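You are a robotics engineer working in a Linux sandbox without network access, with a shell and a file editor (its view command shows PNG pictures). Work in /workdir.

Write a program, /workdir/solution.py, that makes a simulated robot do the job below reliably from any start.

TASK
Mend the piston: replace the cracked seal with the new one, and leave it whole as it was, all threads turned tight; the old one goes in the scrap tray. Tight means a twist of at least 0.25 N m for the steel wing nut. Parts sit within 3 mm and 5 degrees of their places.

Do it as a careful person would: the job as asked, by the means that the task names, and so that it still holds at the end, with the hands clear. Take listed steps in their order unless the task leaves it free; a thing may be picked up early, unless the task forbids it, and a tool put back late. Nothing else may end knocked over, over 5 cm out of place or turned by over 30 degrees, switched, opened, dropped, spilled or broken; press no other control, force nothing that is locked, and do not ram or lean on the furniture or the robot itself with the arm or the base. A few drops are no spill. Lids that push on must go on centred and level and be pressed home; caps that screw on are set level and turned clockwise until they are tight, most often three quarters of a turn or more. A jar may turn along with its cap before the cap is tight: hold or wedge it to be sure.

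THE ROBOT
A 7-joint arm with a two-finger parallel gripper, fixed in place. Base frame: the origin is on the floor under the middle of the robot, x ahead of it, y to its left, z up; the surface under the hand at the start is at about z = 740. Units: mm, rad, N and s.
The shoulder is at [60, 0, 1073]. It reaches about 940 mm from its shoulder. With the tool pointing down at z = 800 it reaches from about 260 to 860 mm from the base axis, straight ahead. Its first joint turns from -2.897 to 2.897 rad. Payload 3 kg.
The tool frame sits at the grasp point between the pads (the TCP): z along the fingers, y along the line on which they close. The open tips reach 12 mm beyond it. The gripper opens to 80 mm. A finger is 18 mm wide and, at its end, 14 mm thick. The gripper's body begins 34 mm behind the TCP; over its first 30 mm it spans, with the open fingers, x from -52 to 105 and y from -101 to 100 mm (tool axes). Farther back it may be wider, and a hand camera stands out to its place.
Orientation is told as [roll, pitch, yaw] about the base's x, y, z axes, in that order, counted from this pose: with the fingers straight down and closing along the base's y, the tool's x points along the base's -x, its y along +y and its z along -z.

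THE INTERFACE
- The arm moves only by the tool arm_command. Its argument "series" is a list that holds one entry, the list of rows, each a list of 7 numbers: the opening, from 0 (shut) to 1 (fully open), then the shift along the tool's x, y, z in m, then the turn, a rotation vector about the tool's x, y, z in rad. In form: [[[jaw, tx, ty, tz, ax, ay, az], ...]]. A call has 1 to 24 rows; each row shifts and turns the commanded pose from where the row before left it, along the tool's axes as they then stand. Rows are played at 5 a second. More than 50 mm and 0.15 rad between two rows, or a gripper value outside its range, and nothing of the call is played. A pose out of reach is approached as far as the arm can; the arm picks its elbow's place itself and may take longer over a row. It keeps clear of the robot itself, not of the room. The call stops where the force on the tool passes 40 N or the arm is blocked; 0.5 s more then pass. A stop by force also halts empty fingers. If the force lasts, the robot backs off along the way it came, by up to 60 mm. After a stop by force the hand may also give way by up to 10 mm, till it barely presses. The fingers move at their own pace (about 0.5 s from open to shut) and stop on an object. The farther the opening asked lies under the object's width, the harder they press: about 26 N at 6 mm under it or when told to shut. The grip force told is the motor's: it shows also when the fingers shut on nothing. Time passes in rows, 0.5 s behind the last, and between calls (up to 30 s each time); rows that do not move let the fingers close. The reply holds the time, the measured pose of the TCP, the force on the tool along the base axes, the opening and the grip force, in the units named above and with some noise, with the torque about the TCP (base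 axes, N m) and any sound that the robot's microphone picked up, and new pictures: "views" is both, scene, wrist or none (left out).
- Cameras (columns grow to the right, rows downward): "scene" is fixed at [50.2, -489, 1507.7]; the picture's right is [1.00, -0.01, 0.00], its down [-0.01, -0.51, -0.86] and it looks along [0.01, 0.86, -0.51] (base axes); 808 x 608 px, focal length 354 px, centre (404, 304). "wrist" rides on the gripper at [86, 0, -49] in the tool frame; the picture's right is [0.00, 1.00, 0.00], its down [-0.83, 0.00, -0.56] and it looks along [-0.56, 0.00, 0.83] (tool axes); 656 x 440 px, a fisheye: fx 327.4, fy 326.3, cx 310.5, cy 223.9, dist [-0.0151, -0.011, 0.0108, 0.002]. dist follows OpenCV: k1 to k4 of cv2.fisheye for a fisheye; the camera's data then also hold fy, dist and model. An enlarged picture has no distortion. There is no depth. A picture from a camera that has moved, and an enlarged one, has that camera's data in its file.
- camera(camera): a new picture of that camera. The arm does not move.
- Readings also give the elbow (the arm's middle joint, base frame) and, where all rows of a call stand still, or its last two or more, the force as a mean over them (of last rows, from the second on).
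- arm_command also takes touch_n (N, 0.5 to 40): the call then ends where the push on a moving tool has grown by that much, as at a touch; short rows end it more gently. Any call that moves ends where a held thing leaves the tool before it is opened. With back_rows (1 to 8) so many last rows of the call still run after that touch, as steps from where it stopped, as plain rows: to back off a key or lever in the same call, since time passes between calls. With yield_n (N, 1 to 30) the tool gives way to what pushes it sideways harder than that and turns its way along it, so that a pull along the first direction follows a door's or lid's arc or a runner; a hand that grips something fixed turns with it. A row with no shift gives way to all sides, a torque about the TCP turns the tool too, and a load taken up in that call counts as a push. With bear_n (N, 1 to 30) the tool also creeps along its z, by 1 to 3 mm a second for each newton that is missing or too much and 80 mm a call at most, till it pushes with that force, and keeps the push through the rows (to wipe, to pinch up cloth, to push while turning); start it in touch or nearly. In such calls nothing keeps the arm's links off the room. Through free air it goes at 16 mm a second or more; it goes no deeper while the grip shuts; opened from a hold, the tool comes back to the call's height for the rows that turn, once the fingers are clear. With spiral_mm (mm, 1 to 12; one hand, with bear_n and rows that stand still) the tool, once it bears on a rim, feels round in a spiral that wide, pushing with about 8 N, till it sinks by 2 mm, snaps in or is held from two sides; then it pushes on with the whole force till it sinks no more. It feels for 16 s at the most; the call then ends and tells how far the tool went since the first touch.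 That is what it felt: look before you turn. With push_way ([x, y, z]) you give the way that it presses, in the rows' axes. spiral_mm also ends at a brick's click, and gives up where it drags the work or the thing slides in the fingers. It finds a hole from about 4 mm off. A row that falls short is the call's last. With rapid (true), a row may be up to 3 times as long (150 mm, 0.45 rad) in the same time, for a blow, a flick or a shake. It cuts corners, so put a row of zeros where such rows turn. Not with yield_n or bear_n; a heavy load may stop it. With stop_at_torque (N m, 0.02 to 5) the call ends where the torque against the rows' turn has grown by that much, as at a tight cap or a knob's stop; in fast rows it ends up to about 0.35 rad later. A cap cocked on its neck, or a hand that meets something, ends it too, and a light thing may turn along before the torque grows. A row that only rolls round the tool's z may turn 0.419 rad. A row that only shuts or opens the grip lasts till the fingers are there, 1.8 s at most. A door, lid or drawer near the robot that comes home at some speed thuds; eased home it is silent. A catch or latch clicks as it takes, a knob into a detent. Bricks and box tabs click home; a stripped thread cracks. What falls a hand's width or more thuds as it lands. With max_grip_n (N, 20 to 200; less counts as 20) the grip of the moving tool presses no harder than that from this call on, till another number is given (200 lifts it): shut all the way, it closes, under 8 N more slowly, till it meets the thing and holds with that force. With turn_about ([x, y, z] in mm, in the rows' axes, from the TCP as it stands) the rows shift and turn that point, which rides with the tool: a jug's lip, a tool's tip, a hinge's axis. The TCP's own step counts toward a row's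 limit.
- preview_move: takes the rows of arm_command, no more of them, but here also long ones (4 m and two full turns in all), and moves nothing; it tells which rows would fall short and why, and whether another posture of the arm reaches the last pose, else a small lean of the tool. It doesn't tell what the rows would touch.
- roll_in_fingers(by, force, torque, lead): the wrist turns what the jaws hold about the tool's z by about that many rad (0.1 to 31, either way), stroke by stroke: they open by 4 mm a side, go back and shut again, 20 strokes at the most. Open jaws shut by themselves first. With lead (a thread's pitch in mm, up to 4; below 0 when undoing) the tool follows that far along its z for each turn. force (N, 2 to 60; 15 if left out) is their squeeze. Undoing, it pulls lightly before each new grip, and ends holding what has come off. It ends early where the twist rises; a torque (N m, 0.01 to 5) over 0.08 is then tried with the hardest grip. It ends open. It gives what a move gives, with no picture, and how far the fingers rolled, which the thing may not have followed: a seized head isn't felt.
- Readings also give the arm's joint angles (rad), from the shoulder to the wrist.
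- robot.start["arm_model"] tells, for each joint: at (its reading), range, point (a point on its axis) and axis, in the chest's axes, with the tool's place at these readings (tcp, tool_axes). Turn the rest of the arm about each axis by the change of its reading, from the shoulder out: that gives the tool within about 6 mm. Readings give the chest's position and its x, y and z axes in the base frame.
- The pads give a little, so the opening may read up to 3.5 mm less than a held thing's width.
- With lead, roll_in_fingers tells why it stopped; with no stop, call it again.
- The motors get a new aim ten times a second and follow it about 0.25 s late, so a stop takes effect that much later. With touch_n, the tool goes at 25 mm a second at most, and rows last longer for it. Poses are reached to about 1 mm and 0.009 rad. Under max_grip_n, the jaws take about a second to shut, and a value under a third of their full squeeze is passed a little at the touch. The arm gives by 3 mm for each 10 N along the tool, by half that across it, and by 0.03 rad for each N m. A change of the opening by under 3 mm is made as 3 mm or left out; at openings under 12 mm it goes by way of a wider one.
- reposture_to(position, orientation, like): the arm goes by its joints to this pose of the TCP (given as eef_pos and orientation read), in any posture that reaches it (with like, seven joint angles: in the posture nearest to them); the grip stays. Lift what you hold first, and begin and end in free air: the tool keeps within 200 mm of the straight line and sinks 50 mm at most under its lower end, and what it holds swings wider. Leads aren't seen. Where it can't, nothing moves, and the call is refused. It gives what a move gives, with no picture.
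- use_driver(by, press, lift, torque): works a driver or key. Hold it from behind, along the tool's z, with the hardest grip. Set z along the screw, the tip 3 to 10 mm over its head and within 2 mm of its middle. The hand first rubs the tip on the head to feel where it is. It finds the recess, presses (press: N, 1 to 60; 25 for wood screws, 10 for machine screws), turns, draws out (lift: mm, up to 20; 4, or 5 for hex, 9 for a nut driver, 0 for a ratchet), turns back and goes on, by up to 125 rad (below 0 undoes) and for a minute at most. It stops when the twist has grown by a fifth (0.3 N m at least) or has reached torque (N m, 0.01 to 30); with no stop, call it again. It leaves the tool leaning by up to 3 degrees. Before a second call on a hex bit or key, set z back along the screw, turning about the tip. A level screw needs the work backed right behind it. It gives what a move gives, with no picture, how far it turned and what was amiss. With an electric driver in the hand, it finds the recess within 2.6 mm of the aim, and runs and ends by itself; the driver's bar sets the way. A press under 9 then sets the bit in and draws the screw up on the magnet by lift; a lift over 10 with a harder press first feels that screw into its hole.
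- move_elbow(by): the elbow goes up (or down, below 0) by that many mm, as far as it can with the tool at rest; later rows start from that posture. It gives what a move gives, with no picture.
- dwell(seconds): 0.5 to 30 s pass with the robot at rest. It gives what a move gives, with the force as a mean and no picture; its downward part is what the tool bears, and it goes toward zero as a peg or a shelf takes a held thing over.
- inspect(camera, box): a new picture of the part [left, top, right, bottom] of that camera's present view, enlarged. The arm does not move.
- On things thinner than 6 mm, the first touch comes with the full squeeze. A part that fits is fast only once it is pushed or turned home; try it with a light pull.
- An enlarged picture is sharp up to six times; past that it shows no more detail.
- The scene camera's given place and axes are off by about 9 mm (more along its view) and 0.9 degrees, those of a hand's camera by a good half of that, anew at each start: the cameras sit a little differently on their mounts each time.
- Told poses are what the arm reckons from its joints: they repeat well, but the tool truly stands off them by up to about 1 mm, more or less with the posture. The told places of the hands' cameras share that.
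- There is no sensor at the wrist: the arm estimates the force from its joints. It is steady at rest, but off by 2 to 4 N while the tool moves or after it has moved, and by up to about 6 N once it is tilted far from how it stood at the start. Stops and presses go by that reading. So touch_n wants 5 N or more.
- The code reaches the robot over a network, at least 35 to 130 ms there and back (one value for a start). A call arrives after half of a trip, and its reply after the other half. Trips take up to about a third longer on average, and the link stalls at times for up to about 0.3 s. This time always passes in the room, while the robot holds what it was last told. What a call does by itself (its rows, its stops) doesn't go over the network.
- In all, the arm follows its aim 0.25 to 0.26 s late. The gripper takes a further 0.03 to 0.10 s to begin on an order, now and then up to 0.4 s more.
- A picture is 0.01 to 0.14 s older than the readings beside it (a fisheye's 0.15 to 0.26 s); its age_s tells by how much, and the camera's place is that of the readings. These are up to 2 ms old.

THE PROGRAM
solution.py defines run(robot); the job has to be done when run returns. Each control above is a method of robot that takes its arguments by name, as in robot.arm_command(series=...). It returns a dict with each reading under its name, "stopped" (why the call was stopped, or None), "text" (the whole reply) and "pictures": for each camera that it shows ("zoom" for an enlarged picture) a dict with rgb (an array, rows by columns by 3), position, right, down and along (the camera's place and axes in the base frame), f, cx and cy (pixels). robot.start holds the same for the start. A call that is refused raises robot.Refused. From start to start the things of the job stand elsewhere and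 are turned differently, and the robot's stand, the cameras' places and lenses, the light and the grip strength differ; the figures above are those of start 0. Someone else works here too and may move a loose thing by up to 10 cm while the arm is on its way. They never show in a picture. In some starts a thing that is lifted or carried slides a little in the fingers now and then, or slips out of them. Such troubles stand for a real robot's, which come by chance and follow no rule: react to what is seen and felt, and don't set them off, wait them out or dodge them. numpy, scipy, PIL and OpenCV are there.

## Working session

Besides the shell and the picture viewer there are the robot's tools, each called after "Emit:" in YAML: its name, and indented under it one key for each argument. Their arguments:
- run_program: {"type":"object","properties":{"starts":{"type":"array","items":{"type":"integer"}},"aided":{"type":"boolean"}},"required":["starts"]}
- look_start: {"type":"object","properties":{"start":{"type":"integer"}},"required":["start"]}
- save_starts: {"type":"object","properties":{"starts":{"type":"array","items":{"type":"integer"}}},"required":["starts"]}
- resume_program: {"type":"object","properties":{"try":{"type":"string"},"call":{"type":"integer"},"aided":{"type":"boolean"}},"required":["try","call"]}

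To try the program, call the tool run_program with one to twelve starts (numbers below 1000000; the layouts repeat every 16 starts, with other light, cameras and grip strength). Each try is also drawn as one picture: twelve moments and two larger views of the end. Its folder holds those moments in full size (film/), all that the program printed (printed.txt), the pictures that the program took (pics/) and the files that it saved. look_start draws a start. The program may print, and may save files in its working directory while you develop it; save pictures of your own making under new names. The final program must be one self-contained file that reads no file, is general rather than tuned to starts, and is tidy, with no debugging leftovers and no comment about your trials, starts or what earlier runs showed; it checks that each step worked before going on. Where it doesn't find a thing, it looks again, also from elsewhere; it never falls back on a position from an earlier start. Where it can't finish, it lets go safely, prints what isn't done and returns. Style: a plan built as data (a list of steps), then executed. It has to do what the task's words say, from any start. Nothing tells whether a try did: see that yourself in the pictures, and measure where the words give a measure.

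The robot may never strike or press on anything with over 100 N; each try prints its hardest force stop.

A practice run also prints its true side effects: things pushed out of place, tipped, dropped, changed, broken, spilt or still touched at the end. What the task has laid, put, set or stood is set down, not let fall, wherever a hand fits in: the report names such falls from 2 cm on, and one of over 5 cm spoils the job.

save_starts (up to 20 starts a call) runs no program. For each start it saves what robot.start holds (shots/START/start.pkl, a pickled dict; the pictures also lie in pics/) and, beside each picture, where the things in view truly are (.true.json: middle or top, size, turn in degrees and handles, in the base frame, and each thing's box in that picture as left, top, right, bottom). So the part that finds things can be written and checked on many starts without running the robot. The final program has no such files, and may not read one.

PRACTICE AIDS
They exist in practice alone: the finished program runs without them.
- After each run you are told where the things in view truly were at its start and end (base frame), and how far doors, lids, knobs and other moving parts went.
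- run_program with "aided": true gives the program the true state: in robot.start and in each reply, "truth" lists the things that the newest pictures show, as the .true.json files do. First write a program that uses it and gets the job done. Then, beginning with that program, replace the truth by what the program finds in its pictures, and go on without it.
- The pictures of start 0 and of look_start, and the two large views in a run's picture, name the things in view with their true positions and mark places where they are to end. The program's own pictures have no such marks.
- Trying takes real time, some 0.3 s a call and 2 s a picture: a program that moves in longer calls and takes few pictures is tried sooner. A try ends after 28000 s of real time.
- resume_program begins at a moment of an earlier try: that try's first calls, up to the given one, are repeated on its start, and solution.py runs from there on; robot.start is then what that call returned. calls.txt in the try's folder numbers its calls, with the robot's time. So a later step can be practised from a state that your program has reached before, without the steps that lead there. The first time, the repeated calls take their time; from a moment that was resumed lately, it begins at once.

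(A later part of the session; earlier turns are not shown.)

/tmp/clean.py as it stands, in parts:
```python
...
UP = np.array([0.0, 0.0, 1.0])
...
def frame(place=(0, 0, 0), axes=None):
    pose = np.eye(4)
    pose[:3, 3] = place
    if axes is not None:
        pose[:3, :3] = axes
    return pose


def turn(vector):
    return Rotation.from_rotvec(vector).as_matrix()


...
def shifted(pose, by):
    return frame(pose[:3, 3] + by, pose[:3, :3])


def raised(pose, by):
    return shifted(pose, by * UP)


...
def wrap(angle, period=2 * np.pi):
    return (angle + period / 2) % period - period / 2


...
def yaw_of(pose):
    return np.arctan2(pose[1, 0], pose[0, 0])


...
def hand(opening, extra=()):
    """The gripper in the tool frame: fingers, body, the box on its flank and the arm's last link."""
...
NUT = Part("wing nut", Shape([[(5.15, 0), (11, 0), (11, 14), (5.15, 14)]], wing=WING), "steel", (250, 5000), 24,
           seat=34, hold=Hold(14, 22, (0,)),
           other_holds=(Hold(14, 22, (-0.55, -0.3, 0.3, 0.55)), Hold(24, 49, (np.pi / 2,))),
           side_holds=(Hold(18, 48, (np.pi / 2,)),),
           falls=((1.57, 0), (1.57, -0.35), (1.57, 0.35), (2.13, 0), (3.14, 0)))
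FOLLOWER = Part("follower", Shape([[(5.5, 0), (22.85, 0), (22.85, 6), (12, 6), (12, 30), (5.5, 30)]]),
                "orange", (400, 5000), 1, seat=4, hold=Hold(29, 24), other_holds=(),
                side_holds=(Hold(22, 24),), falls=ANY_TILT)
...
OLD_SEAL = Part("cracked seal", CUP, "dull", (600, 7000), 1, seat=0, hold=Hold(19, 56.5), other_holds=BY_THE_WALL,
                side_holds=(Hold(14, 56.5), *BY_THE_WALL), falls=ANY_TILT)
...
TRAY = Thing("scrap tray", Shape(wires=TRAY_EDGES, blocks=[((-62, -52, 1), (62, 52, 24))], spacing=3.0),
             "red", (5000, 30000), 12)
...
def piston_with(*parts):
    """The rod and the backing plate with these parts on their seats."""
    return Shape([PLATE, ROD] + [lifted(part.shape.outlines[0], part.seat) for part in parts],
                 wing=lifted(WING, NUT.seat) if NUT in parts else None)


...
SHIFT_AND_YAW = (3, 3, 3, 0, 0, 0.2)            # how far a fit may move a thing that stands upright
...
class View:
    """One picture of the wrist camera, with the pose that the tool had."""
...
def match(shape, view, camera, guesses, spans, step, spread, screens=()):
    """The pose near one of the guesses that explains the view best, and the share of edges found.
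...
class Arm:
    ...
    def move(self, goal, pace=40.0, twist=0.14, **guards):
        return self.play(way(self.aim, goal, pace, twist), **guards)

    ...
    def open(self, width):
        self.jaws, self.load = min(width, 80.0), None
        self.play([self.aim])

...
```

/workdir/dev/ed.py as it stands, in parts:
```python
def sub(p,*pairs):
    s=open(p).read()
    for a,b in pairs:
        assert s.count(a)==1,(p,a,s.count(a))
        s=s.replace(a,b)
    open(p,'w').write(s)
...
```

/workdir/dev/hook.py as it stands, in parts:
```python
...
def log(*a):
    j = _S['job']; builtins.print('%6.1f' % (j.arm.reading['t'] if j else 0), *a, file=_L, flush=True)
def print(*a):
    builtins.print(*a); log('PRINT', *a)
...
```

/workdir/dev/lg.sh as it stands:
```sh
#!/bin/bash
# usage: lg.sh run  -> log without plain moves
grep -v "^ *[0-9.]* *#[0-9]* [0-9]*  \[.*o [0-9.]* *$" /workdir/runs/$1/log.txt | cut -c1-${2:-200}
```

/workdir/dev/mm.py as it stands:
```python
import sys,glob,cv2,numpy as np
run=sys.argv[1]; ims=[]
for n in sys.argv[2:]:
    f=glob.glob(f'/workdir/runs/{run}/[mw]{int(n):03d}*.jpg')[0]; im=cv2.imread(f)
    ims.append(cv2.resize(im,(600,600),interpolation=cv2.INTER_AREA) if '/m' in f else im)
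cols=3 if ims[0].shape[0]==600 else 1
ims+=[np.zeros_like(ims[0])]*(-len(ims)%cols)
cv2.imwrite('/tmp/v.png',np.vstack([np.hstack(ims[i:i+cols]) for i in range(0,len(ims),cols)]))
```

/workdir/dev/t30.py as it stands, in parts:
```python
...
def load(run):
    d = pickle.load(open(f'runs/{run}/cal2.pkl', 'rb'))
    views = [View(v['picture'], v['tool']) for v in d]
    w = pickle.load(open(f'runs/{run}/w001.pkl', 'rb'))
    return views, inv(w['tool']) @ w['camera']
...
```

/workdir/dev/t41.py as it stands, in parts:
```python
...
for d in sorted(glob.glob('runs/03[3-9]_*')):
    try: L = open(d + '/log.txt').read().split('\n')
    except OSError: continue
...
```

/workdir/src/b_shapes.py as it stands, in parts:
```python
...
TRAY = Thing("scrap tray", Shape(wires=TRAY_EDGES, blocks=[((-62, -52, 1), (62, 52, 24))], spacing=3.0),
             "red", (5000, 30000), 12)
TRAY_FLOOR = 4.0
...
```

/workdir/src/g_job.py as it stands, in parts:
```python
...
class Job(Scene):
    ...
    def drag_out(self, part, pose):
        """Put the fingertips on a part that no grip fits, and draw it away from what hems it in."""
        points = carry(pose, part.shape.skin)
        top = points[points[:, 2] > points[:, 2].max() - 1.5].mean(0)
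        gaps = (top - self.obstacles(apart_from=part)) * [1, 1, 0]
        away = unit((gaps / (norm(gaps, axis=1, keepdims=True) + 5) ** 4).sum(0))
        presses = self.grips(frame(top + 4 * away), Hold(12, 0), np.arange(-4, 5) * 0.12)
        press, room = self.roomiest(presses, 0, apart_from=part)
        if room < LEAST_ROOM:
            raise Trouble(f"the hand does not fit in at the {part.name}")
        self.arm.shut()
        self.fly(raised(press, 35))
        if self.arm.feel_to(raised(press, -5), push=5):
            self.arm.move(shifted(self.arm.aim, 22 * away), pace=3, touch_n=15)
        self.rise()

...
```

```bash
cd /workdir; dev/lg.sh 050_start4012 200 | grep -v "TRUE \(new\|leaf\|crack\|brass\|back\)" | head -24; echo ======; dev/lg.sh 051_start4012 200 | grep -v "TRUE \(new\|leaf\|crack\|brass\|back\)" | grep -v "roomiest.*room 0.[0-9]$" | head -130
```

```text
   0.0       TRUE steel wing nut [660.0, 221.0, 758.0] 124.0 180
   0.0       TRUE scrap tray [627.0, 183.0, 754.0] -99.0 0
 278.7   wide 1 [ 336.6  329.  1090.7]
 282.4   wide 2 [ 489.    30.9 1090.7]
 282.4 === STEP set_aside wing nut
 282.4 pick_up wing nut
 282.4   roomiest [670.2  215.6  920.55] [ 0.34  0.   -0.    0.  ] room 22.0
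 286.0   match 003_nut [663.12 222.65 749.43] yaw 146.8 tilt 0.0 share 0.31 moved [-7.08  7.05  8.88] cpu 1.7
 286.0   match 004_nut [660.37 221.5  772.56] yaw 124.1 tilt 179.8 share 0.82 moved [-9.83 -8.07 19.04] cpu 4.0
 286.0   roomiest [633.3  185.73 920.55] [ 0.31  0.   -0.    0.  ] room 22.0
 293.9   match 005_tray [627.57 184.69 741.04] yaw 78.0 tilt 0.0 share 0.39 moved [-5.73 -1.04  0.49] cpu 0.6
 293.9   wide 6 [633.2 186.  919.9]
 293.9   spots red [[631.0, 185.0]]
 298.4   wide 7 [ 336.5  328.9 1091.3]
 298.4   spots red [[632.0, 181.0]]
 301.9   wide 8 [ 489.    31.1 1090.4]
 301.9   spots red [[629.0, 184.0]]
 304.4   wide 9 [ 409.1   24.9 1090.3]
 304.4   spots red [[629.0, 183.0]]
 307.8   wide 10 [ 284.8  268.  1090.5]
 307.8   spots red [[633.0, 182.0]]
 311.9   wide 11 [ 528.4  374.2 1091.2]
 311.9   spots red [[631.0, 180.0]]
 315.1   wide 12 [ 637.6  161.8 1091.1]
======
   0.0       TRUE steel wing nut [668.0, 215.0, 754.0] 145.0 90
   0.0       TRUE scrap tray [634.0, 185.0, 754.0] -106.0 0
 220.4   wide 1 [ 337.   329.3 1091. ]
 223.9   wide 2 [ 489.1   31.4 1091.2]
 223.9 === STEP set_aside wing nut
 223.9 pick_up wing nut
 223.9   roomiest [670.2  215.6  920.55] [ 0.34  0.   -0.    0.  ] room 22.0
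 227.4   match 003_nut [681.33 244.88 740.47] yaw 143.1 tilt 0.0 share 0.22 moved [11.13 29.28 -0.08] cpu 1.6
 227.4   match 004_nut [659.89 204.19 755.59] yaw 145.4 tilt 89.8 share 0.72 moved [-10.31 -25.38   2.07] cpu 3.5
 227.4   roomiest [633.3  185.73 920.55] [ 0.31  0.   -0.    0.  ] room 22.0
 234.8   match 005_tray [633.39 185.5  741.11] yaw 74.2 tilt 0.0 share 0.80 moved [ 0.09 -0.23  0.56] cpu 0.6
 234.8   roomiest none
 234.8   roomiest none
 234.8 lift_out wing nut 
 234.8 drag_out wing nut 
 234.8   roomiest [658.94 216.2  778.12] [ 1.66  0.   -0.    0.  ] room 8.5
 248.3       TRUE steel wing nut [669.0, 215.0, 754.0] 145.0 90
 248.3       #18 14 {'touch_n': 5} [658.3, 216.1, 777.7] [0.0, 0.002, 1.651] F [-0.3, 2.8, 0.9] Tz 0.06 o 0.0 ['stopped in row 14: the force on the tool changed by as much as was asked; the commanded 
 251.7       TRUE steel wing nut [668.0, 206.0, 754.0] 148.0 90
 251.7       TRUE scrap tray [635.0, 185.0, 754.0] -106.0 0
 251.7       #19 8 {'touch_n': 15} [657.1, 194.1, 777.4] [0.0, 0.002, 1.651] F [-0.5, 2.3, 1.1] Tz 0.0 o 0.0 
 255.6   roomiest [659.89 204.19 920.55] [ 0.33  0.   -0.    0.  ] room 22.0
 259.3   match 006_nut [691.38 185.31 739.18] yaw 74.4 tilt 0.0 share 0.18 moved [ 31.49 -18.88  -1.37] cpu 1.6
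 259.3   match 007_nut [659.32 194.96 756.49] yaw 148.0 tilt 89.8 share 0.69 moved [ -0.57 -23.21   2.96] cpu 3.7
 259.3 level_wings 
 259.3   roomiest [659.32 194.96 920.55] [ 0.31  0.   -0.    0.  ] room 22.0
 266.6   match 008_nut [689.67 184.83 741.78] yaw 74.6 tilt 0.0 share 0.16 moved [ 30.35 -10.13   1.23] cpu 1.6
 266.6   match 009_nut [659.99 195.11 754.52] yaw 148.1 tilt 89.5 share 0.71 moved [  0.68 -13.83   0.99] cpu 3.8
 266.6   roomiest none
 266.6   roomiest none
 266.6 PRINT Trouble: the hand does not fit in at the wing nut.
 266.6 recover 
 273.2 pick_up wing nut
 273.2   roomiest [659.99 195.11 920.55] [ 0.31  0.   -0.    0.  ] room 22.0
 275.1   match 010_nut [690.64 185.16 740.15] yaw 74.8 tilt 0.0 share 0.17 moved [30.65 -9.95 -0.4 ] cpu 1.7
 275.1   match 011_nut [659.35 194.95 755.98] yaw 148.2 tilt 89.6 share 0.74 moved [ -0.64 -14.14   2.45] cpu 3.9
 275.1   roomiest [633.39 185.5  920.55] [ 0.31  0.   -0.    0.  ] room 22.0
 282.6   match 012_tray [633.47 185.7  741.39] yaw 74.1 tilt 0.0 share 0.79 moved [0.08 0.21 0.84] cpu 0.7
 282.6   roomiest none
 282.6   roomiest none
 282.6 lift_out wing nut 
 282.6 drag_out wing nut 
 282.6   roomiest [657.57 207.94 778.72] [ 1.64  0.   -0.    0.  ] room 16.7
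 296.1       #40 14 {'touch_n': 5} [656.7, 208.0, 777.5] [0.002, 0.001, 1.64] F [-0.6, 1.9, 1.7] Tz 0.12 o 0.0 ['stopped in row 13: the force on the tool changed by as much as was asked; the commanded
 299.3       TRUE steel wing nut [668.0, 205.0, 754.0] 148.0 90
 299.3       #41 8 {'touch_n': 15} [654.7, 186.5, 777.7] [0.002, 0.0, 1.64] F [-0.1, 3.3, -0.6] Tz 0.08 o 0.0 
 303.2   roomiest [659.35 194.95 920.55] [ 0.31  0.   -0.    0.  ] room 22.0
 306.9   match 013_nut [689.18 183.91 741.95] yaw 74.7 tilt 0.0 share 0.18 moved [ 29.83 -11.03   1.4 ] cpu 1.6
 306.9   match 014_nut [659.45 193.93 755.65] yaw 148.8 tilt 89.8 share 0.68 moved [  0.1  -14.99   2.13] cpu 3.6
 306.9 level_wings 
 306.9   roomiest [659.45 193.93 920.55] [ 0.31  0.   -0.    0.  ] room 22.0
 314.1   match 015_nut [664.42 219.97 740.44] yaw 59.5 tilt 0.0 share 0.18 moved [ 4.98 26.04 -0.11] cpu 1.7
 314.1   match 016_nut [659.27 194.03 756.28] yaw 148.9 tilt 89.9 share 0.72 moved [ -0.17 -13.88   2.76] cpu 3.8
 314.1   roomiest none
 314.1   roomiest none
 314.1 PRINT Trouble: the hand does not fit in at the wing nut.
 314.1 recover 
 320.8 pick_up wing nut
 320.8   roomiest [659.27 194.03 920.55] [ 0.81  0.   -0.    0.  ] room 22.0
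 323.2   match 017_nut [691.67 184.58 739.88] yaw 80.5 tilt 0.0 share 0.18 moved [32.4  -9.45 -0.67] cpu 1.7
 323.2   match 018_nut [660.11 193.88 755.15] yaw 148.5 tilt 89.7 share 0.72 moved [  0.83 -14.13   1.63] cpu 3.7
 323.2   roomiest [633.47 185.7  920.55] [ 0.81  0.   -0.    0.  ] room 22.0
 330.7   match 019_tray [634.18 184.61 741.13] yaw 74.1 tilt 0.0 share 0.76 moved [ 0.72 -1.1   0.58] cpu 0.6
 330.7   roomiest none
 330.7   roomiest none
 330.7 lift_out wing nut 
 330.7 drag_out wing nut 
 330.7   roomiest [657.52 207.28 778.04] [ 1.64  0.   -0.    0.  ] room 17.4
 343.4       #62 14 {'touch_n': 5} [657.5, 207.3, 777.6] [0.004, 0.003, 1.642] F [0.0, 2.1, 0.2] Tz 0.24 o 0.0 ['stopped in row 13: the force on the tool changed by as much as was asked; the commanded
 346.6       TRUE steel wing nut [665.0, 197.0, 754.0] 149.0 90
 346.6       #63 8 {'touch_n': 15} [654.6, 184.8, 777.5] [0.004, 0.003, 1.642] F [-0.2, 1.9, 0.4] Tz 0.07 o 0.0 
 350.5   roomiest [660.11 193.88 920.55] [ 0.81  0.   -0.    0.  ] room 22.0
 353.4   match 020_nut [687.59 175.78 744.19] yaw 80.8 tilt 0.0 share 0.19 moved [ 27.49 -18.09   3.64] cpu 1.7
 353.4   match 021_nut [657.54 185.36 755.94] yaw 150.1 tilt 89.6 share 0.71 moved [ -2.57 -22.5    2.41] cpu 3.9
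 353.4 level_wings 
 353.4   roomiest [657.54 185.36 920.55] [ 0.8  0.  -0.   0. ] room 22.0
 361.1   match 022_nut [687.34 175.34 744.94] yaw 67.7 tilt 0.0 share 0.18 moved [ 29.81 -10.02   4.39] cpu 1.7
 361.1   match 023_nut [657.85 185.42 755.2 ] yaw 149.2 tilt 89.8 share 0.72 moved [  0.31 -13.91   1.68] cpu 3.7
 361.1   roomiest none
 361.1   roomiest none
 361.1 PRINT Trouble: the hand does not fit in at the wing nut.
 361.1 recover 
 367.6 pick_up wing nut
 367.6   roomiest [657.85 185.42 920.55] [ 0.  0. -0.  0.] room 22.0
 370.5   match 024_nut [661.27 210.8  741.42] yaw 70.1 tilt 0.0 share 0.20 moved [ 3.42 25.38  0.87] cpu 1.6
 370.5   match 025_nut [656.97 185.58 755.66] yaw 150.0 tilt 89.5 share 0.68 moved [ -0.88 -13.81   2.14] cpu 3.8
 370.5   roomiest [634.18 184.61 920.55] [ 0.01  0.   -0.    0.  ] room 22.0
 377.9   match 026_tray [634.16 184.81 740.63] yaw 74.1 tilt 0.0 share 0.95 moved [-0.02  0.2   0.08] cpu 0.6
 377.9   roomiest none
 377.9   roomiest none
 377.9 lift_out wing nut 
 377.9   roomiest [659.2  192.3  765.77] [-0.73  0.   -0.    0.  ] room 3.3
 386.2       #84 19 {'touch_n': 8} [658.9, 192.1, 765.1] [-0.001, 0.0, -0.731] F [0.3, 0.7, 1.8] Tz 0.27 o 60.8 
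 390.5       TRUE steel wing nut [664.0, 195.0, 755.0] 146.0 92
 398.7 lay_down
 398.7       TRUE steel wing nut [663.0, 195.0, 908.0] 146.0 92
 400.7   free_spot [464.   448.   740.55]
 400.7       TRUE steel wing nut [463.0, 454.0, 929.0] -142.0 92
 400.7       TRUE pump barrel [591.0, 852.0, 875.0] -65.0 0
 404.7   wide 27 [465.2 448.9 940.1]
 404.7   roomiest [464.   448.   753.05] [ 0.84  0.   -0.    0.  ] room 22.0
 404.7       TRUE steel wing nut [462.0, 453.0, 909.0] -124.0 92
 406.1       TRUE steel wing nut [461.0, 452.0, 801.0] -124.0 92
 407.6       TRUE steel wing nut [461.0, 452.0, 751.0] -124.0 92
 407.6       #92 19 {'touch_n': 6.0} [464.6, 448.5, 761.6] [-0.002, 0.005, 0.833] F [0.3, 1.2, 1.0] Tz 0.22 o 18.0 ['stopped in row 15: the force on the tool changed by as much as was asked; the comma
 411.3       TRUE steel wing nut [440.0, 473.0, 751.0] -117.0 97
 412.4       TRUE steel wing nut [441.0, 472.0, 750.0] -111.0 90
 414.4   roomiest [464.   448.   920.55] [ 0.54  0.   -0.    0.  ] room 22.0
 416.6   match 028_nut [436.25 481.53 743.87] yaw 132.6 tilt 0.0 share 0.23 moved [-27.75  33.53   3.32] cpu 1.2
 416.6   match 029_nut [453.77 467.6  751.86] yaw -111.1 tilt 90.1 share 0.68 moved [-10.23   5.62   0.34] cpu 3.7
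 416.6 level_wings 
 416.6   roomiest [424.84 478.73 753.05] [-0.37  0.   -0.    0.  ] room 22.0
 426.7       TRUE steel wing nut [438.0, 472.0, 749.0] -112.0 122
 426.7       #102 11 {'touch_n': 8} [425.0, 479.8, 761.0] [-0.002, 0.0, -0.371] F [-0.8, 2.2, 0.6] Tz 0.13 o 30.0 ['stopped in row 11: the force on the tool changed by as much as was asked; the comman
 431.5   roomiest [453.77 467.6  920.55] [ 0.57  0.   -0.    0.  ] room 22.0
 434.6   match 030_nut [445.1  473.48 739.29] yaw 18.5 tilt 0.0 share 0.16 moved [-8.66  5.88 -1.26] cpu 1.1
 434.6   match 031_nut [449.06 467.85 757.42] yaw -112.4 tilt 122.1 share 0.78 moved [ -4.71 -13.72   5.9 ] cpu 4.2
 434.6   roomiest [434.85 473.38 754.57] [-0.37 -0.14 -0.35  0.  ] room 22.0
 446.3   match 032_nut [450.28 468.13 756.45] yaw -110.8 tilt 121.2 share 0.80 moved [ 1.22  0.28 -0.98] cpu 0.5
 446.3 grasp wing nut  
 450.7       #117 11 {'touch_n': 8} [436.3, 473.5, 755.3] [0.003, -0.38, -0.372] F [0.9, 0.5, 1.0] Tz 0.04 o 74.0 
 453.5       TRUE steel wing nut [439.0, 472.0, 749.0] -112.0 121
 457.4       TRUE steel wing nut [438.0, 472.0, 914.0] -112.0 121
 460.4   match 033_nut [-13.58  -0.37   3.4 ] yaw -89.4 tilt 81.3 share 0.77 moved [ 1.02 -0.37  8.06] cpu 2.3
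 460.4   check_grip [-13.58  -0.37   3.4 ] axis [988.4    9.07 151.58]
 460.4   free_spot [464.   448.   740.55]
 460.4       TRUE steel wing nut [464.0, 447.0, 934.0] -60.0 100
 465.4       TRUE steel wing nut [464.0, 447.0, 935.0] -60.0 100
 466.5   wide 34 [463.6 447.8 941. ]
 466.5 bring_over 
```

```bash
cd /workdir; dev/lg.sh 051_start4012 200 | grep -v "TRUE \(new\|leaf\|crack\|brass\|back\)" | grep -v "roomiest.*room 0.[0-9]$" | sed -n '131,230p' | grep -v roomiest; python3 dev/mm.py 050_start4012 004 005
```

```text
 466.5       TRUE steel wing nut [465.0, 447.0, 918.0] 18.0 35
 470.9       TRUE steel wing nut [446.0, 509.0, 754.0] 9.0 165
 470.9       #126 5  [463.2, 451.8, 817.7] [0.014, 1.131, 1.89] F [0.3, 4.1, -0.8] Tz -0.24 o 0.0 ['heard: thud', 'stopped in row 5: the held thing left the tool; the commanded pose is now the measure
 472.4 PRINT Trouble: the wing nut slipped out of the fingers.
 472.4 recover 
 472.4       TRUE steel wing nut [445.0, 491.0, 750.0] 9.0 90
 474.9 pick_up wing nut
 479.8   match 035_nut [445.88 479.73 739.98] yaw 138.8 tilt 0.0 share 0.15 moved [-17.32  27.93  -0.57] cpu 1.2
 479.8   match 036_nut [446.1  476.91 752.39] yaw -168.8 tilt 90.7 share 0.60 moved [-17.1   11.14   0.87] cpu 4.1
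 479.8 lift_out wing nut 
 489.3       #136 19 {'touch_n': 8} [441.4, 492.3, 752.9] [0.0, 0.002, 0.903] F [-0.2, 0.8, 3.5] Tz 0.14 o 60.8 
 493.7       TRUE steel wing nut [446.0, 491.0, 750.0] 10.0 92
 497.1 lay_down
 497.1       TRUE steel wing nut [446.0, 491.0, 917.0] 10.0 92
 499.1   free_spot [464.   448.   740.55]
 499.1       TRUE steel wing nut [468.0, 446.0, 937.0] 6.0 92
 501.1   wide 37 [464.1 448.1 939.6]
 501.1       TRUE steel wing nut [468.0, 449.0, 917.0] 36.0 92
 502.8       TRUE steel wing nut [399.0, 585.0, 754.0] -8.0 74
 502.8       #143 5  [464.0, 448.3, 858.7] [0.002, 0.004, 1.356] F [1.3, 1.8, 0.7] Tz 0.21 o 0.0 ['heard: thud', 'stopped in row 3: the held thing left the tool; the commanded pose is now the measured
 503.9 PRINT Trouble: the wing nut slipped out of the fingers.
 503.9 recover 
 503.9       TRUE steel wing nut [394.0, 599.0, 749.0] -22.0 122
 506.1 pick_up wing nut
 508.1   match 038_nut [463.73 445.14 741.  ] yaw 140.9 tilt 0.0 share 0.08 moved [-0.27 -3.16  0.45] cpu 1.1
 508.1   match 039_nut [500.19 414.41 757.91] yaw -43.6 tilt 114.1 share 0.27 moved [ 36.19 -47.87   6.38] cpu 3.9
 516.4   match 040_nut [461.04 461.01 739.11] yaw 135.0 tilt 0.0 share 0.13 moved [-2.96 12.71 -1.44] cpu 1.1
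 516.4   match 041_nut [464.62 457.52 752.27] yaw 136.5 tilt 82.8 share 0.24 moved [ 0.62 -4.75  0.74] cpu 3.8
 516.4   wide 42 [463.7 448.2 920.6]
 516.4   spots steel [[102.0, 366.0], [155.0, 320.0], [401.0, 587.0], [581.0, 777.0]]
 524.3   match 043_nut [396.01 597.32 741.59] yaw 158.2 tilt 0.0 share 0.15 moved [-4.77 10.48  1.04] cpu 1.2
 524.3   match 044_nut [389.56 588.63 756.74] yaw 157.7 tilt 121.9 share 0.78 moved [-11.23 -12.19   5.21] cpu 3.9
 540.4   match 045_nut [389.2  588.26 757.15] yaw 159.0 tilt 121.5 share 0.83 moved [-0.36 -0.36  0.41] cpu 0.5
 540.4 grasp wing nut  
 542.9       #167 12 {'touch_n': 8} [395.0, 604.0, 755.4] [0.0, -0.379, -1.967] F [0.0, 3.2, 2.9] Tz 0.18 o 74.0 
 545.9       TRUE steel wing nut [394.0, 599.0, 749.0] -22.0 121
 549.8       TRUE steel wing nut [395.0, 520.0, 751.0] 83.0 90
 549.8       #169 7  [395.2, 602.3, 920.1] [-0.002, -0.375, -1.965] F [-0.9, 1.3, 0.3] Tz 0.0 o 0.0 ['heard: thud', 'stopped in row 7: the held thing left the tool; the commanded pose is now the measu
 552.0 PRINT Trouble: the wing nut slipped out of the fingers.
 552.0 PRINT the wing nut slipped out of the fingers
 552.0 END
```

View /tmp/v.png

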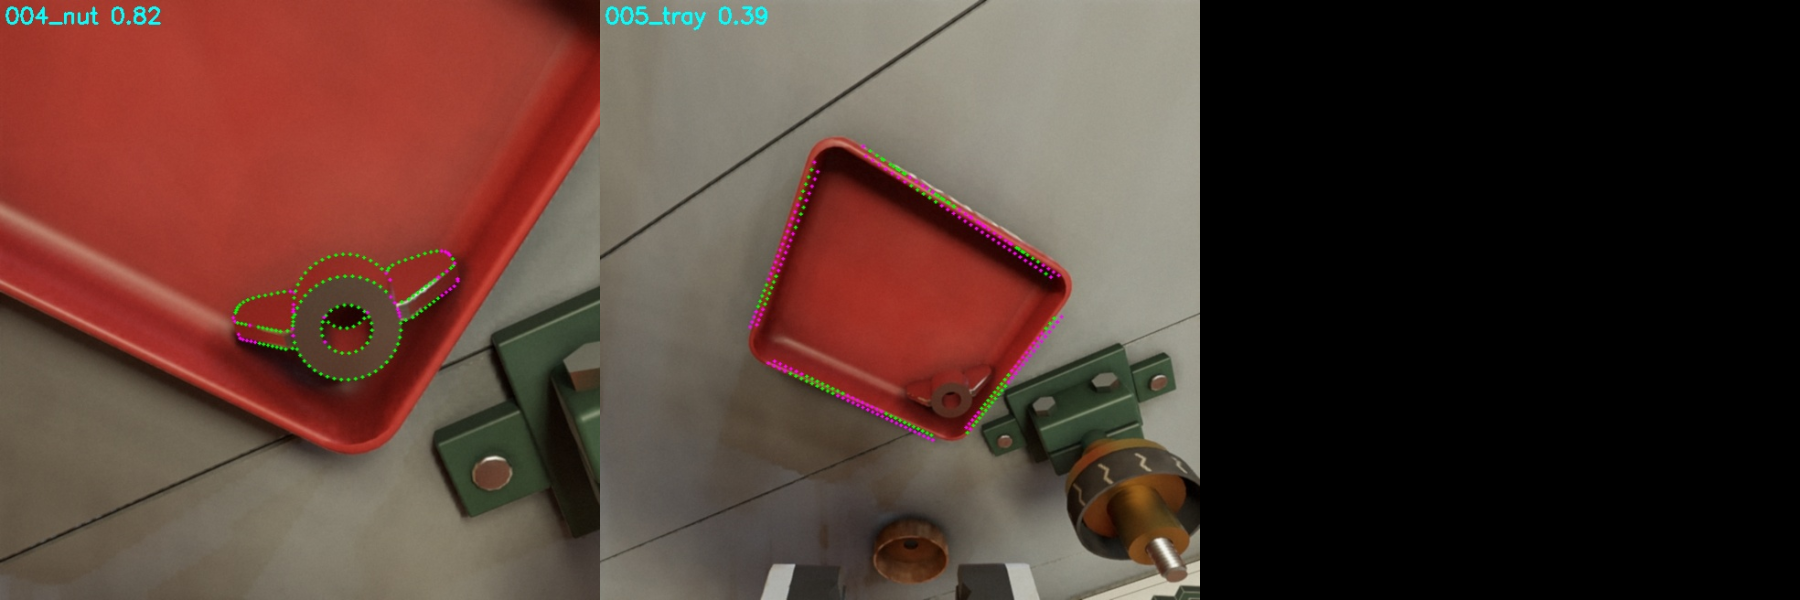

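```bash
cd /workdir; cat > dev/t42.py <<'EOF'
import pickle, glob, time, sys
exec(open('/tmp/clean.py').read())
from multiprocessing import Pool
def one(f):
    d = pickle.load(open(f, 'rb')); pic = dict(d['picture'], rgb=cv2.imdecode(d['png'], 1))
    view = View(pic, d['tool']); out = []
    for n in (12, 24, 36):
        t = time.process_time(); res = []
        for frac in (0.3, 0.5, 0.7):
            y0 = yaw_of(d['pose']) + frac * np.pi / n
            guesses = [frame(d['guesses'][0][:3, 3], turn((y0 + np.pi * k / n) * UP)) for k in range(n)]
            pose, share = match(TRAY.shape, view, d['camera'], guesses, (32, 32, 0), 32 / 12, SHIFT_AND_YAW, [(hand(d['opening']), view.tool)])
            res.append(share)
        out.append((min(res), (time.process_time() - t) / 3))
    return np.ravel(out)
files = [sorted(glob.glob(r + '/m*_tray.pkl'))[0] for r in sorted(glob.glob('runs/048_*') + glob.glob('runs/039_*'))]
with Pool(4) as p: R = np.array(p.map(one, files))
np.set_printoptions(suppress=True, precision=2, linewidth=200); print(R.T)
EOF
nproc; time python3 dev/t42.py
```

```text
2
[[0.34 0.31 0.35 0.3  0.33 0.3  0.27 0.31 0.33 0.33 0.31 0.32 0.33 0.33 0.31 0.32 0.3  0.3  0.31 0.3  0.32 0.29 0.25 0.3 ]
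 [0.31 0.32 0.3  0.31 0.31 0.31 0.29 0.32 0.3  0.3  0.29 0.31 0.3  0.3  0.3  0.3  0.3  0.3  0.3  0.31 0.31 0.3  0.3  0.3 ]
 [0.76 0.39 0.89 0.87 0.37 0.86 0.82 0.88 0.99 0.88 0.87 0.96 0.9  0.79 0.94 0.85 0.89 0.98 0.83 0.91 0.39 0.82 0.86 0.91]
 [0.32 0.31 0.3  0.32 0.3  0.31 0.29 0.32 0.31 0.32 0.31 0.31 0.31 0.31 0.3  0.32 0.3  0.3  0.3  0.3  0.31 0.29 0.31 0.3 ]
 [0.82 0.58 0.91 0.87 0.78 0.86 0.88 0.88 0.99 0.87 0.87 0.96 0.92 0.79 0.94 0.85 0.88 0.98 0.84 0.91 0.85 0.81 0.87 0.92]
 [0.45 0.43 0.43 0.44 0.43 0.45 0.45 0.44 0.45 0.45 0.45 0.43 0.43 0.41 0.44 0.44 0.42 0.43 0.42 0.43 0.42 0.43 0.43 0.42]]
real	0m39.017s
user	1m15.710s
sys	0m0.572s
```

```bash
cd /workdir; cat > dev/t43.py <<'EOF'
import pickle, glob, time, sys
exec(open('/tmp/clean.py').read())
from multiprocessing import Pool
np.set_printoptions(suppress=True, precision=2, linewidth=220)
def one(a):
    f, kind, n = a
    d = pickle.load(open(f, 'rb')); pic = dict(d['picture'], rgb=cv2.imdecode(d['png'], 1))
    view = View(pic, d['tool']); res = []; err = []
    shape, spans, step = {'tray': (TRAY.shape, (32, 32, 0), 32 / 12), 'piston': (piston_with(OLD_SEAL, FOLLOWER, NUT), (30, 30, 15), 3),
                          'gauge': (piston_with(OLD_SEAL, FOLLOWER, NUT), (9, 9, 9), 1.5), 'nut': (NUT.shape, (32, 32, 0), 32 / 12)}[kind]
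    for frac in (0, 0.5):
        y0 = yaw_of(d['pose']) + frac * np.pi / n
        guesses = [frame(d['guesses'][0][:3, 3], turn((y0 + np.pi * k / n) * UP)) for k in range(n)]
        pose, share = match(shape, view, d['camera'], guesses, spans, step, SHIFT_AND_YAW, [(hand(d['opening']), view.tool)])
        res.append(share); err.append(np.degrees(wrap(yaw_of(pose) - yaw_of(d['pose']), np.pi)))
    return res + err[1:]
runs = sorted(glob.glob('runs/048_*') + glob.glob('runs/039_*'))
import re
def nut_file(r):
    L = open(r + '/log.txt').read(); i = L.find('STEP fit wing nut')
    m = re.search(r'match (\d+_nut) .* tilt 0.0 share 0.[6-9]', L[i:]) if i > 0 else None
    return m and r + '/m' + m.group(1) + '.pkl'
jobs = {('tray', 48): [sorted(glob.glob(r + '/m*_tray.pkl'))[0] for r in runs],
        ('piston', 24): [sorted(glob.glob(r + '/m*_piston.pkl'))[0] for r in runs],
        ('gauge', 24): [sorted(glob.glob(r + '/m*_piston.pkl'))[1] for r in runs],
        ('nut', 24): [f for f in map(nut_file, runs) if f]}
with Pool(2) as p:
    for (kind, n), files in jobs.items():
        print(kind, n); print(np.array(p.map(one, [(f, kind, n) for f in files])).T)
EOF
time python3 dev/t43.py
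```

```text
tray 48
[[ 0.7   0.64  0.91  0.87  0.79  0.86  0.89  0.88  0.99  0.88  0.88  0.96  0.92  0.76  0.94  0.85  0.88  0.98  0.84  0.91  0.85  0.84  0.88  0.92]
 [ 0.84  0.65  0.92  0.87  0.39  0.86  0.89  0.88  0.99  0.88  0.88  0.96  0.92  0.76  0.94  0.85  0.88  0.98  0.84  0.91  0.86  0.84  0.87  0.92]
 [-0.    0.04  0.    0.   -1.34 -0.01 -0.01  0.    0.   -0.   -0.    0.   -0.02 -0.14 -0.   -0.   -0.   -0.    0.   -0.   -0.    0.    0.   -0.  ]]
piston 24
[[ 0.77  0.76  0.78  0.79  0.78  0.76  0.81  0.78  0.75  0.79  0.81  0.77  0.76  0.79  0.78  0.78  0.77  0.77  0.8   0.77  0.78  0.75  0.81  0.77]
 [ 0.78  0.77  0.79  0.8   0.78  0.76  0.8   0.79  0.76  0.79  0.8   0.77  0.76  0.8   0.78  0.78  0.76  0.78  0.8   0.78  0.78  0.76  0.81  0.77]
 [-0.06 -0.    0.12 -0.01 -0.04  0.01 -0.12 -0.02  0.22  0.04  0.02 -0.08  0.02 -0.97  0.   -0.02  0.02  0.01  0.06  0.04 -0.04 -0.41  0.02 -0.08]]
gauge 24
[[ 0.82  0.8   0.8   0.79  0.81  0.83  0.81  0.81  0.82  0.82  0.81  0.79  0.77  0.79  0.84  0.8   0.78  0.8   0.8   0.81  0.83  0.79  0.81  0.81]
 [ 0.82  0.8   0.82  0.8   0.81  0.82  0.81  0.82  0.82  0.82  0.81  0.8   0.77  0.79  0.82  0.79  0.78  0.8   0.8   0.81  0.83  0.79  0.82  0.81]
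 [-0.05 -0.17 -0.63 -0.37  0.06  1.79  0.25 -0.14 -0.06  0.04  0.02  0.06 -0.48 -0.67  0.21 -0.03 -0.46 -0.04 -0.13 -0.03 -0.    0.06 -0.16  0.07]]
nut 24
[[ 0.76  0.73  0.73  0.69  0.75  0.69  0.71  0.73  0.66  0.77  0.69  0.67  0.78  0.69  0.7   0.73  0.72  0.69  0.73  0.69  0.7   0.68  0.68]
 [ 0.76  0.73  0.75  0.69  0.75  0.69  0.71  0.74  0.66  0.76  0.69  0.67  0.78  0.69  0.7   0.74  0.72  0.68  0.73  0.68  0.7   0.68  0.68]
 [-0.   -0.   -0.   -0.   -0.03  0.    0.   -0.01 -0.   -0.01 -0.    0.    0.    0.01  0.    0.    0.01 -0.    0.01  0.01  0.    0.   -0.03]]
real	2m15.498s
user	4m21.671s
sys	0m1.875s
```

```bash
cd /workdir; cat > dev/t44.py <<'EOF'
import pickle, glob, time, sys
exec(open('/tmp/clean.py').read())
from multiprocessing import Pool
np.set_printoptions(suppress=True, precision=2, linewidth=220)
def one(a):
    f, n, seed = a
    rng = np.random.default_rng(seed)
    d = pickle.load(open(f, 'rb')); pic = dict(d['picture'], rgb=cv2.imdecode(d['png'], 1))
    view = View(pic, d['tool']); res = []
    for _ in range(4):
        y0 = rng.uniform(0, 1); at = d['pose'][:3, 3] + [*rng.uniform(-15, 15, 2), 0]; at[2] = d['guesses'][0][2, 3]
        guesses = [frame(at, turn((y0 + np.pi * k / n) * UP)) for k in range(n)]
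        res.append(match(TRAY.shape, view, d['camera'], guesses, (32, 32, 0), 32 / 12, SHIFT_AND_YAW, [(hand(d['opening']), view.tool)])[1])
    return res
runs = sorted(glob.glob('runs/048_*') + glob.glob('runs/039_*') + glob.glob('runs/038_*'))
files = [sorted(glob.glob(r + '/m*_tray.pkl'))[0] for r in runs]
with Pool(2) as p:
    for n in (48, 90):
        t = time.time(); R = np.array(p.map(one, [(f, n, i) for i, f in enumerate(files)]))
        print(n, 'fails', (R < .5).sum(), 'of', R.size, 'worst', np.sort(R.ravel())[:8], 'below best', (R < R.max(1, keepdims=True) - .1).sum(), 's each %.1f' % ((time.time() - t) * 2 / R.size))
EOF
time python3 dev/t44.py
```

```text
48 fails 0 of 144 worst [0.64 0.64 0.64 0.65 0.7  0.7  0.71 0.71] below best 1 s each 0.7
90 fails 0 of 144 worst [0.64 0.64 0.65 0.65 0.71 0.71 0.71 0.71] below best 3 s each 1.1
real	2m11.062s
user	3m55.105s
sys	0m1.341s
```

```bash
cd /workdir; python3 - <<'EOF'
import sys; sys.path.insert(0, 'dev')
from ed import sub
sub('src/b_shapes.py', ('"red", (5000, 30000), 12)', '"red", (5000, 30000), 60)'))
sub('src/g_job.py',
 ('''            self.arm.move(shifted(self.arm.aim, 22 * away), pace=3, touch_n=15)
''', '''            self.arm.move(raised(self.arm.aim, -1.5))
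            self.arm.move(shifted(self.arm.aim, 24 * away), pace=3, touch_n=15)
'''))
EOF
sed -i 's/goes=6/goes=12/' dev/x_4012.py; dev/build.sh dev/x_4012.py
```

```text
1561 /tmp/clean.py
```

Emit:
resume_program:
  try: "048_start4012"
  call: 154
  aided: true

```text
start 4012: the program ran to its end; ended at 503 s after 120 calls; force stops 0; side effects: none; picture: runs/052_start4012/film.png
truly, at the start (base frame, mm): backing plate middle [658.0, 304.0, 813.0], turned -45.0 degrees; new seal middle [811.0, 248.0, 749.0], turned -21.0 degrees; brass follower middle [658.0, 304.0, 835.0], turned -45.0 degrees; steel wing nut middle [658.0, 304.0, 864.0], turned -45.0 degrees; cracked seal middle [658.0, 304.0, 825.0], turned -45.0 degrees; scrap tray top [634.0, 185.0, 744.0], turned -106.0 degrees; scrap tray middle [634.0, 185.0, 754.0], turned -106.0 degrees
truly, at the end (base frame, mm): new seal middle [811.0, 248.0, 749.0], turned -21.0 degrees; brass follower middle [658.0, 304.0, 835.0], turned -45.0 degrees; steel wing nut middle [708.0, -17.0, 754.0], turned -176.0 degrees; cracked seal middle [658.0, 304.0, 825.0], turned -45.0 degrees; scrap tray top [627.0, 183.0, 744.0], turned -99.0 degrees; scrap tray middle [627.0, 183.0, 754.0], turned -99.0 degrees
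Trouble: the hand does not fit in at the wing nut.
Trouble: the hand does not fit in at the wing nut.
Trouble: the wing nut slipped out of the fingers.
None
```

Emit:
resume_program:
  try: "048_start4012"
  call: 146
  aided: true

```text
start 4012: the program ran to its end; ended at 435 s after 111 calls; force stops 0; side effects: none; picture: runs/053_start4012/film.png
truly, at the start (base frame, mm): backing plate middle [658.0, 304.0, 813.0], turned -45.0 degrees; new seal middle [811.0, 248.0, 749.0], turned -21.0 degrees; brass follower middle [658.0, 304.0, 835.0], turned -45.0 degrees; steel wing nut middle [658.0, 304.0, 864.0], turned -45.0 degrees; cracked seal middle [658.0, 304.0, 825.0], turned -45.0 degrees; scrap tray top [634.0, 185.0, 744.0], turned -106.0 degrees; scrap tray middle [634.0, 185.0, 754.0], turned -106.0 degrees
truly, at the end (base frame, mm): backing plate middle [658.0, 304.0, 813.0], turned -45.0 degrees; new seal middle [811.0, 248.0, 749.0], turned -21.0 degrees; brass follower middle [658.0, 304.0, 835.0], turned -45.0 degrees; steel wing nut middle [462.0, 457.0, 754.0], turned 16.0 degrees; cracked seal middle [658.0, 304.0, 825.0], turned -45.0 degrees; scrap tray top [635.0, 183.0, 744.0], turned -106.0 degrees; scrap tray middle [635.0, 183.0, 754.0], turned -106.0 degrees; leaflet middle [847.0, 527.0, 873.0], turned -39.0 degrees; pump barrel middle [591.0, 852.0, 875.0], turned -65.0 degrees
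Trouble: the hand does not fit in at the wing nut.
Trouble: the hand does not fit in at the wing nut.
None
```

```bash
cd /workdir; for r in 052 053; do echo == $r; dev/lg.sh ${r}_start4012 150 | grep -E "TRUE steel|TRUE scrap|lift_out|drag_out|grasp|PRINT|set_down|level_w|lay_down|touch_n" | cut -c1-135 | head -60; done
```

```text
== 052
   0.0       TRUE steel wing nut [660.0, 221.0, 758.0] 124.0 180
   0.0       TRUE scrap tray [627.0, 183.0, 754.0] -99.0 0
 294.1 lift_out wing nut 
 294.1 drag_out wing nut 
 310.4       #18 14 {'touch_n': 5} [660.5, 218.0, 785.4] [-0.002, 0.0, 1.66] F [-1.5, 2.0, 0.2] Tz 0.09 o 0.0 ['stopped in row 12: the 
 314.2       TRUE steel wing nut [659.0, 198.0, 758.0] 124.0 180
 314.2       #20 9 {'touch_n': 15} [659.3, 195.2, 785.3] [-0.005, -0.003, 1.662] F [-0.9, 4.8, 3.7] Tz 0.06 o 0.0 
 321.9 PRINT Trouble: the hand does not fit in at the wing nut.
 338.2 lift_out wing nut 
 338.2 drag_out wing nut 
 353.5       #37 14 {'touch_n': 5} [658.9, 195.8, 785.4] [0.003, 0.003, 0.843] F [-0.7, 1.0, 0.8] Tz 0.04 o 0.0 ['stopped in row 13: th
 357.4       TRUE steel wing nut [653.0, 177.0, 758.0] 124.0 179
 357.4       #39 9 {'touch_n': 15} [652.3, 174.3, 785.4] [0.0, -0.003, 0.843] F [1.3, 4.0, 5.0] Tz 0.1 o 0.0 
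 359.8       TRUE steel wing nut [653.0, 177.0, 758.0] 124.0 180
 364.0 PRINT Trouble: the hand does not fit in at the wing nut.
 380.4 lift_out wing nut 
 390.3       #56 19 {'touch_n': 8} [653.5, 178.8, 768.2] [0.002, 0.12, -0.492] F [-0.1, 0.7, 1.0] Tz 0.11 o 60.8 
 394.7       TRUE steel wing nut [653.0, 178.0, 758.0] 130.0 180
 398.4 lay_down
 398.4       TRUE steel wing nut [653.0, 178.0, 911.0] 130.0 180
 400.3       TRUE steel wing nut [464.0, 447.0, 932.0] -125.0 173
 403.7       TRUE steel wing nut [464.0, 447.0, 931.0] -125.0 173
 404.7       TRUE steel wing nut [465.0, 448.0, 911.0] -153.0 173
 406.3       TRUE steel wing nut [464.0, 447.0, 804.0] -153.0 173
 407.9       TRUE steel wing nut [465.0, 448.0, 756.0] -153.0 174
 407.9       #64 19 {'touch_n': 6.0} [464.2, 448.5, 766.2] [0.002, 0.0, 0.843] F [0.8, 0.8, 1.2] Tz 0.06 o 20.0 ['stopped in row 14: th
 411.4       TRUE steel wing nut [464.0, 448.0, 754.0] -154.0 180
 427.7 grasp wing nut  
 430.2       #78 12 {'touch_n': 8} [463.9, 449.9, 755.5] [-0.002, -0.382, 2.026] F [-2.2, 2.0, 4.8] Tz 0.25 o 73.6 
 433.1       TRUE steel wing nut [465.0, 448.0, 754.0] -154.0 180
 437.5       TRUE steel wing nut [464.0, 448.0, 919.0] -154.0 180
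 440.6       TRUE steel wing nut [431.0, 396.0, 755.0] -98.0 3
 444.4 PRINT Trouble: the wing nut slipped out of the fingers.
 444.4       TRUE steel wing nut [431.0, 396.0, 754.0] -98.0 0
 472.5 grasp wing nut  
 475.0       #104 12 {'touch_n': 8} [430.5, 398.3, 753.4] [-0.002, 0.0, 1.435] F [-0.3, 2.0, 0.4] Tz 0.21 o 44.0 
 479.1       TRUE steel wing nut [431.0, 397.0, 922.0] -98.0 0
 481.1       TRUE steel wing nut [431.0, 397.0, 921.0] -98.0 0
 482.2       TRUE steel wing nut [707.0, -16.0, 941.0] 167.0 0
 489.6       TRUE steel wing nut [708.0, -16.0, 921.0] -176.0 0
 491.0       TRUE steel wing nut [708.0, -16.0, 793.0] -176.0 0
 493.8 set_down   
 493.8       TRUE steel wing nut [707.0, -17.0, 754.0] -176.0 0
 493.8       #116 14 {'touch_n': 6.0} [708.7, -15.7, 753.9] [-0.002, 0.002, -0.028] F [-0.5, 1.4, 1.3] Tz 0.25 o 21.2 ['stopped in row 
 499.5       TRUE steel wing nut [708.0, -17.0, 754.0] -176.0 0
 502.8 PRINT None
== 053
   0.0       TRUE steel wing nut [668.0, 215.0, 754.0] 145.0 90
   0.0       TRUE scrap tray [634.0, 185.0, 754.0] -106.0 0
 234.8 lift_out wing nut 
 234.8 drag_out wing nut 
 248.3       TRUE steel wing nut [668.0, 216.0, 754.0] 145.0 90
 248.3       #18 14 {'touch_n': 5} [658.8, 216.4, 777.8] [0.003, -0.002, 1.651] F [-0.3, 2.4, 0.8] Tz 0.12 o 0.0 ['stopped in row 14: t
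 252.3       TRUE steel wing nut [668.0, 204.0, 754.0] 146.0 89
 252.3       TRUE scrap tray [635.0, 184.0, 754.0] -106.0 0
 252.3       #20 9 {'touch_n': 15} [657.8, 193.2, 777.8] [0.0, -0.003, 1.653] F [0.0, 3.7, 5.3] Tz 0.28 o 0.0 
 254.7       TRUE steel wing nut [667.0, 203.0, 754.0] 146.0 90
 260.1 level_wings 
 267.2 PRINT Trouble: the hand does not fit in at the wing nut.
 282.2 lift_out wing nut 
 282.2 drag_out wing nut 
 295.4       TRUE steel wing nut [668.0, 203.0, 754.0] 146.0 90
 295.4       #41 14 {'touch_n': 5} [658.2, 205.0, 777.8] [0.0, 0.005, 1.11] F [-0.6, 1.2, 1.1] Tz 0.22 o 0.0 ['stopped in row 14: the f
 299.5       TRUE steel wing nut [666.0, 195.0, 756.0] 153.0 82
 299.5       TRUE scrap tray [635.0, 183.0, 754.0] -106.0 0
 299.5       #43 9 {'touch_n': 15} [656.2, 181.9, 777.9] [0.0, 0.002, 1.11] F [-0.5, 3.1, 5.7] Tz -0.05 o 0.0 
 301.8       TRUE steel wing nut [666.0, 196.0, 754.0] 151.0 90
 306.4 level_wings 
 314.0 PRINT Trouble: the hand does not fit in at the wing nut.
 330.9 lift_out wing nut 
 341.0       #64 19 {'touch_n': 8} [660.1, 190.5, 764.8] [0.0, 0.0, -0.735] F [0.5, 2.2, -0.9] Tz 0.22 o 60.8 
 345.3       TRUE steel wing nut [664.0, 197.0, 755.0] 138.0 90
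 348.8 lay_down
 348.8       TRUE steel wing nut [664.0, 197.0, 906.0] 138.0 90
 350.8       TRUE steel wing nut [457.0, 446.0, 926.0] -104.0 90
 354.4       TRUE steel wing nut [457.0, 446.0, 926.0] -103.0 90
 355.5       TRUE steel wing nut [458.0, 450.0, 906.0] -132.0 90
 357.1       TRUE steel wing nut [457.0, 450.0, 798.0] -132.0 90
 358.6       TRUE steel wing nut [457.0, 450.0, 751.0] -132.0 90
 358.6       #72 19 {'touch_n': 6.0} [464.5, 448.5, 763.5] [0.0, 0.004, 0.838] F [0.1, 0.6, 1.6] Tz 0.17 o 13.6 ['stopped in row 14: th
 362.1       TRUE steel wing nut [457.0, 450.0, 750.0] -132.0 90
 367.8 level_wings 
 377.8       TRUE steel wing nut [455.0, 450.0, 749.0] -133.0 121
 377.8       #82 11 {'touch_n': 8} [445.4, 462.7, 761.1] [0.004, 0.0, 2.407] F [-1.5, 2.6, 0.8] Tz 0.1 o 29.6 ['stopped in row 11: the 
 380.9       TRUE steel wing nut [455.0, 451.0, 749.0] -133.0 122
 399.3 grasp wing nut  
 401.8       #95 12 {'touch_n': 8} [451.7, 454.1, 754.8] [-0.002, -0.382, -0.752] F [0.7, 3.1, 1.3] Tz 0.1 o 74.4 
 404.8       TRUE steel wing nut [456.0, 451.0, 749.0] -134.0 121
 408.7       TRUE steel wing nut [456.0, 450.0, 915.0] -134.0 121
 411.7       TRUE steel wing nut [466.0, 449.0, 934.0] -14.0 99
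 419.5       TRUE steel wing nut [465.0, 447.0, 917.0] 17.0 31
 422.9       TRUE steel wing nut [465.0, 447.0, 817.0] 17.0 31
 425.6 set_down   
 425.6       TRUE steel wing nut [465.0, 448.0, 773.0] 17.0 31
 425.6       #107 15 {'touch_n': 6.0} [462.5, 453.7, 777.1] [0.058, 1.194, 1.929] F [0.1, 3.8, 0.7] Tz -0.13 o 48.8 
 431.7       TRUE steel wing nut [462.0, 457.0, 754.0] 16.0 0
 434.9 PRINT None
```

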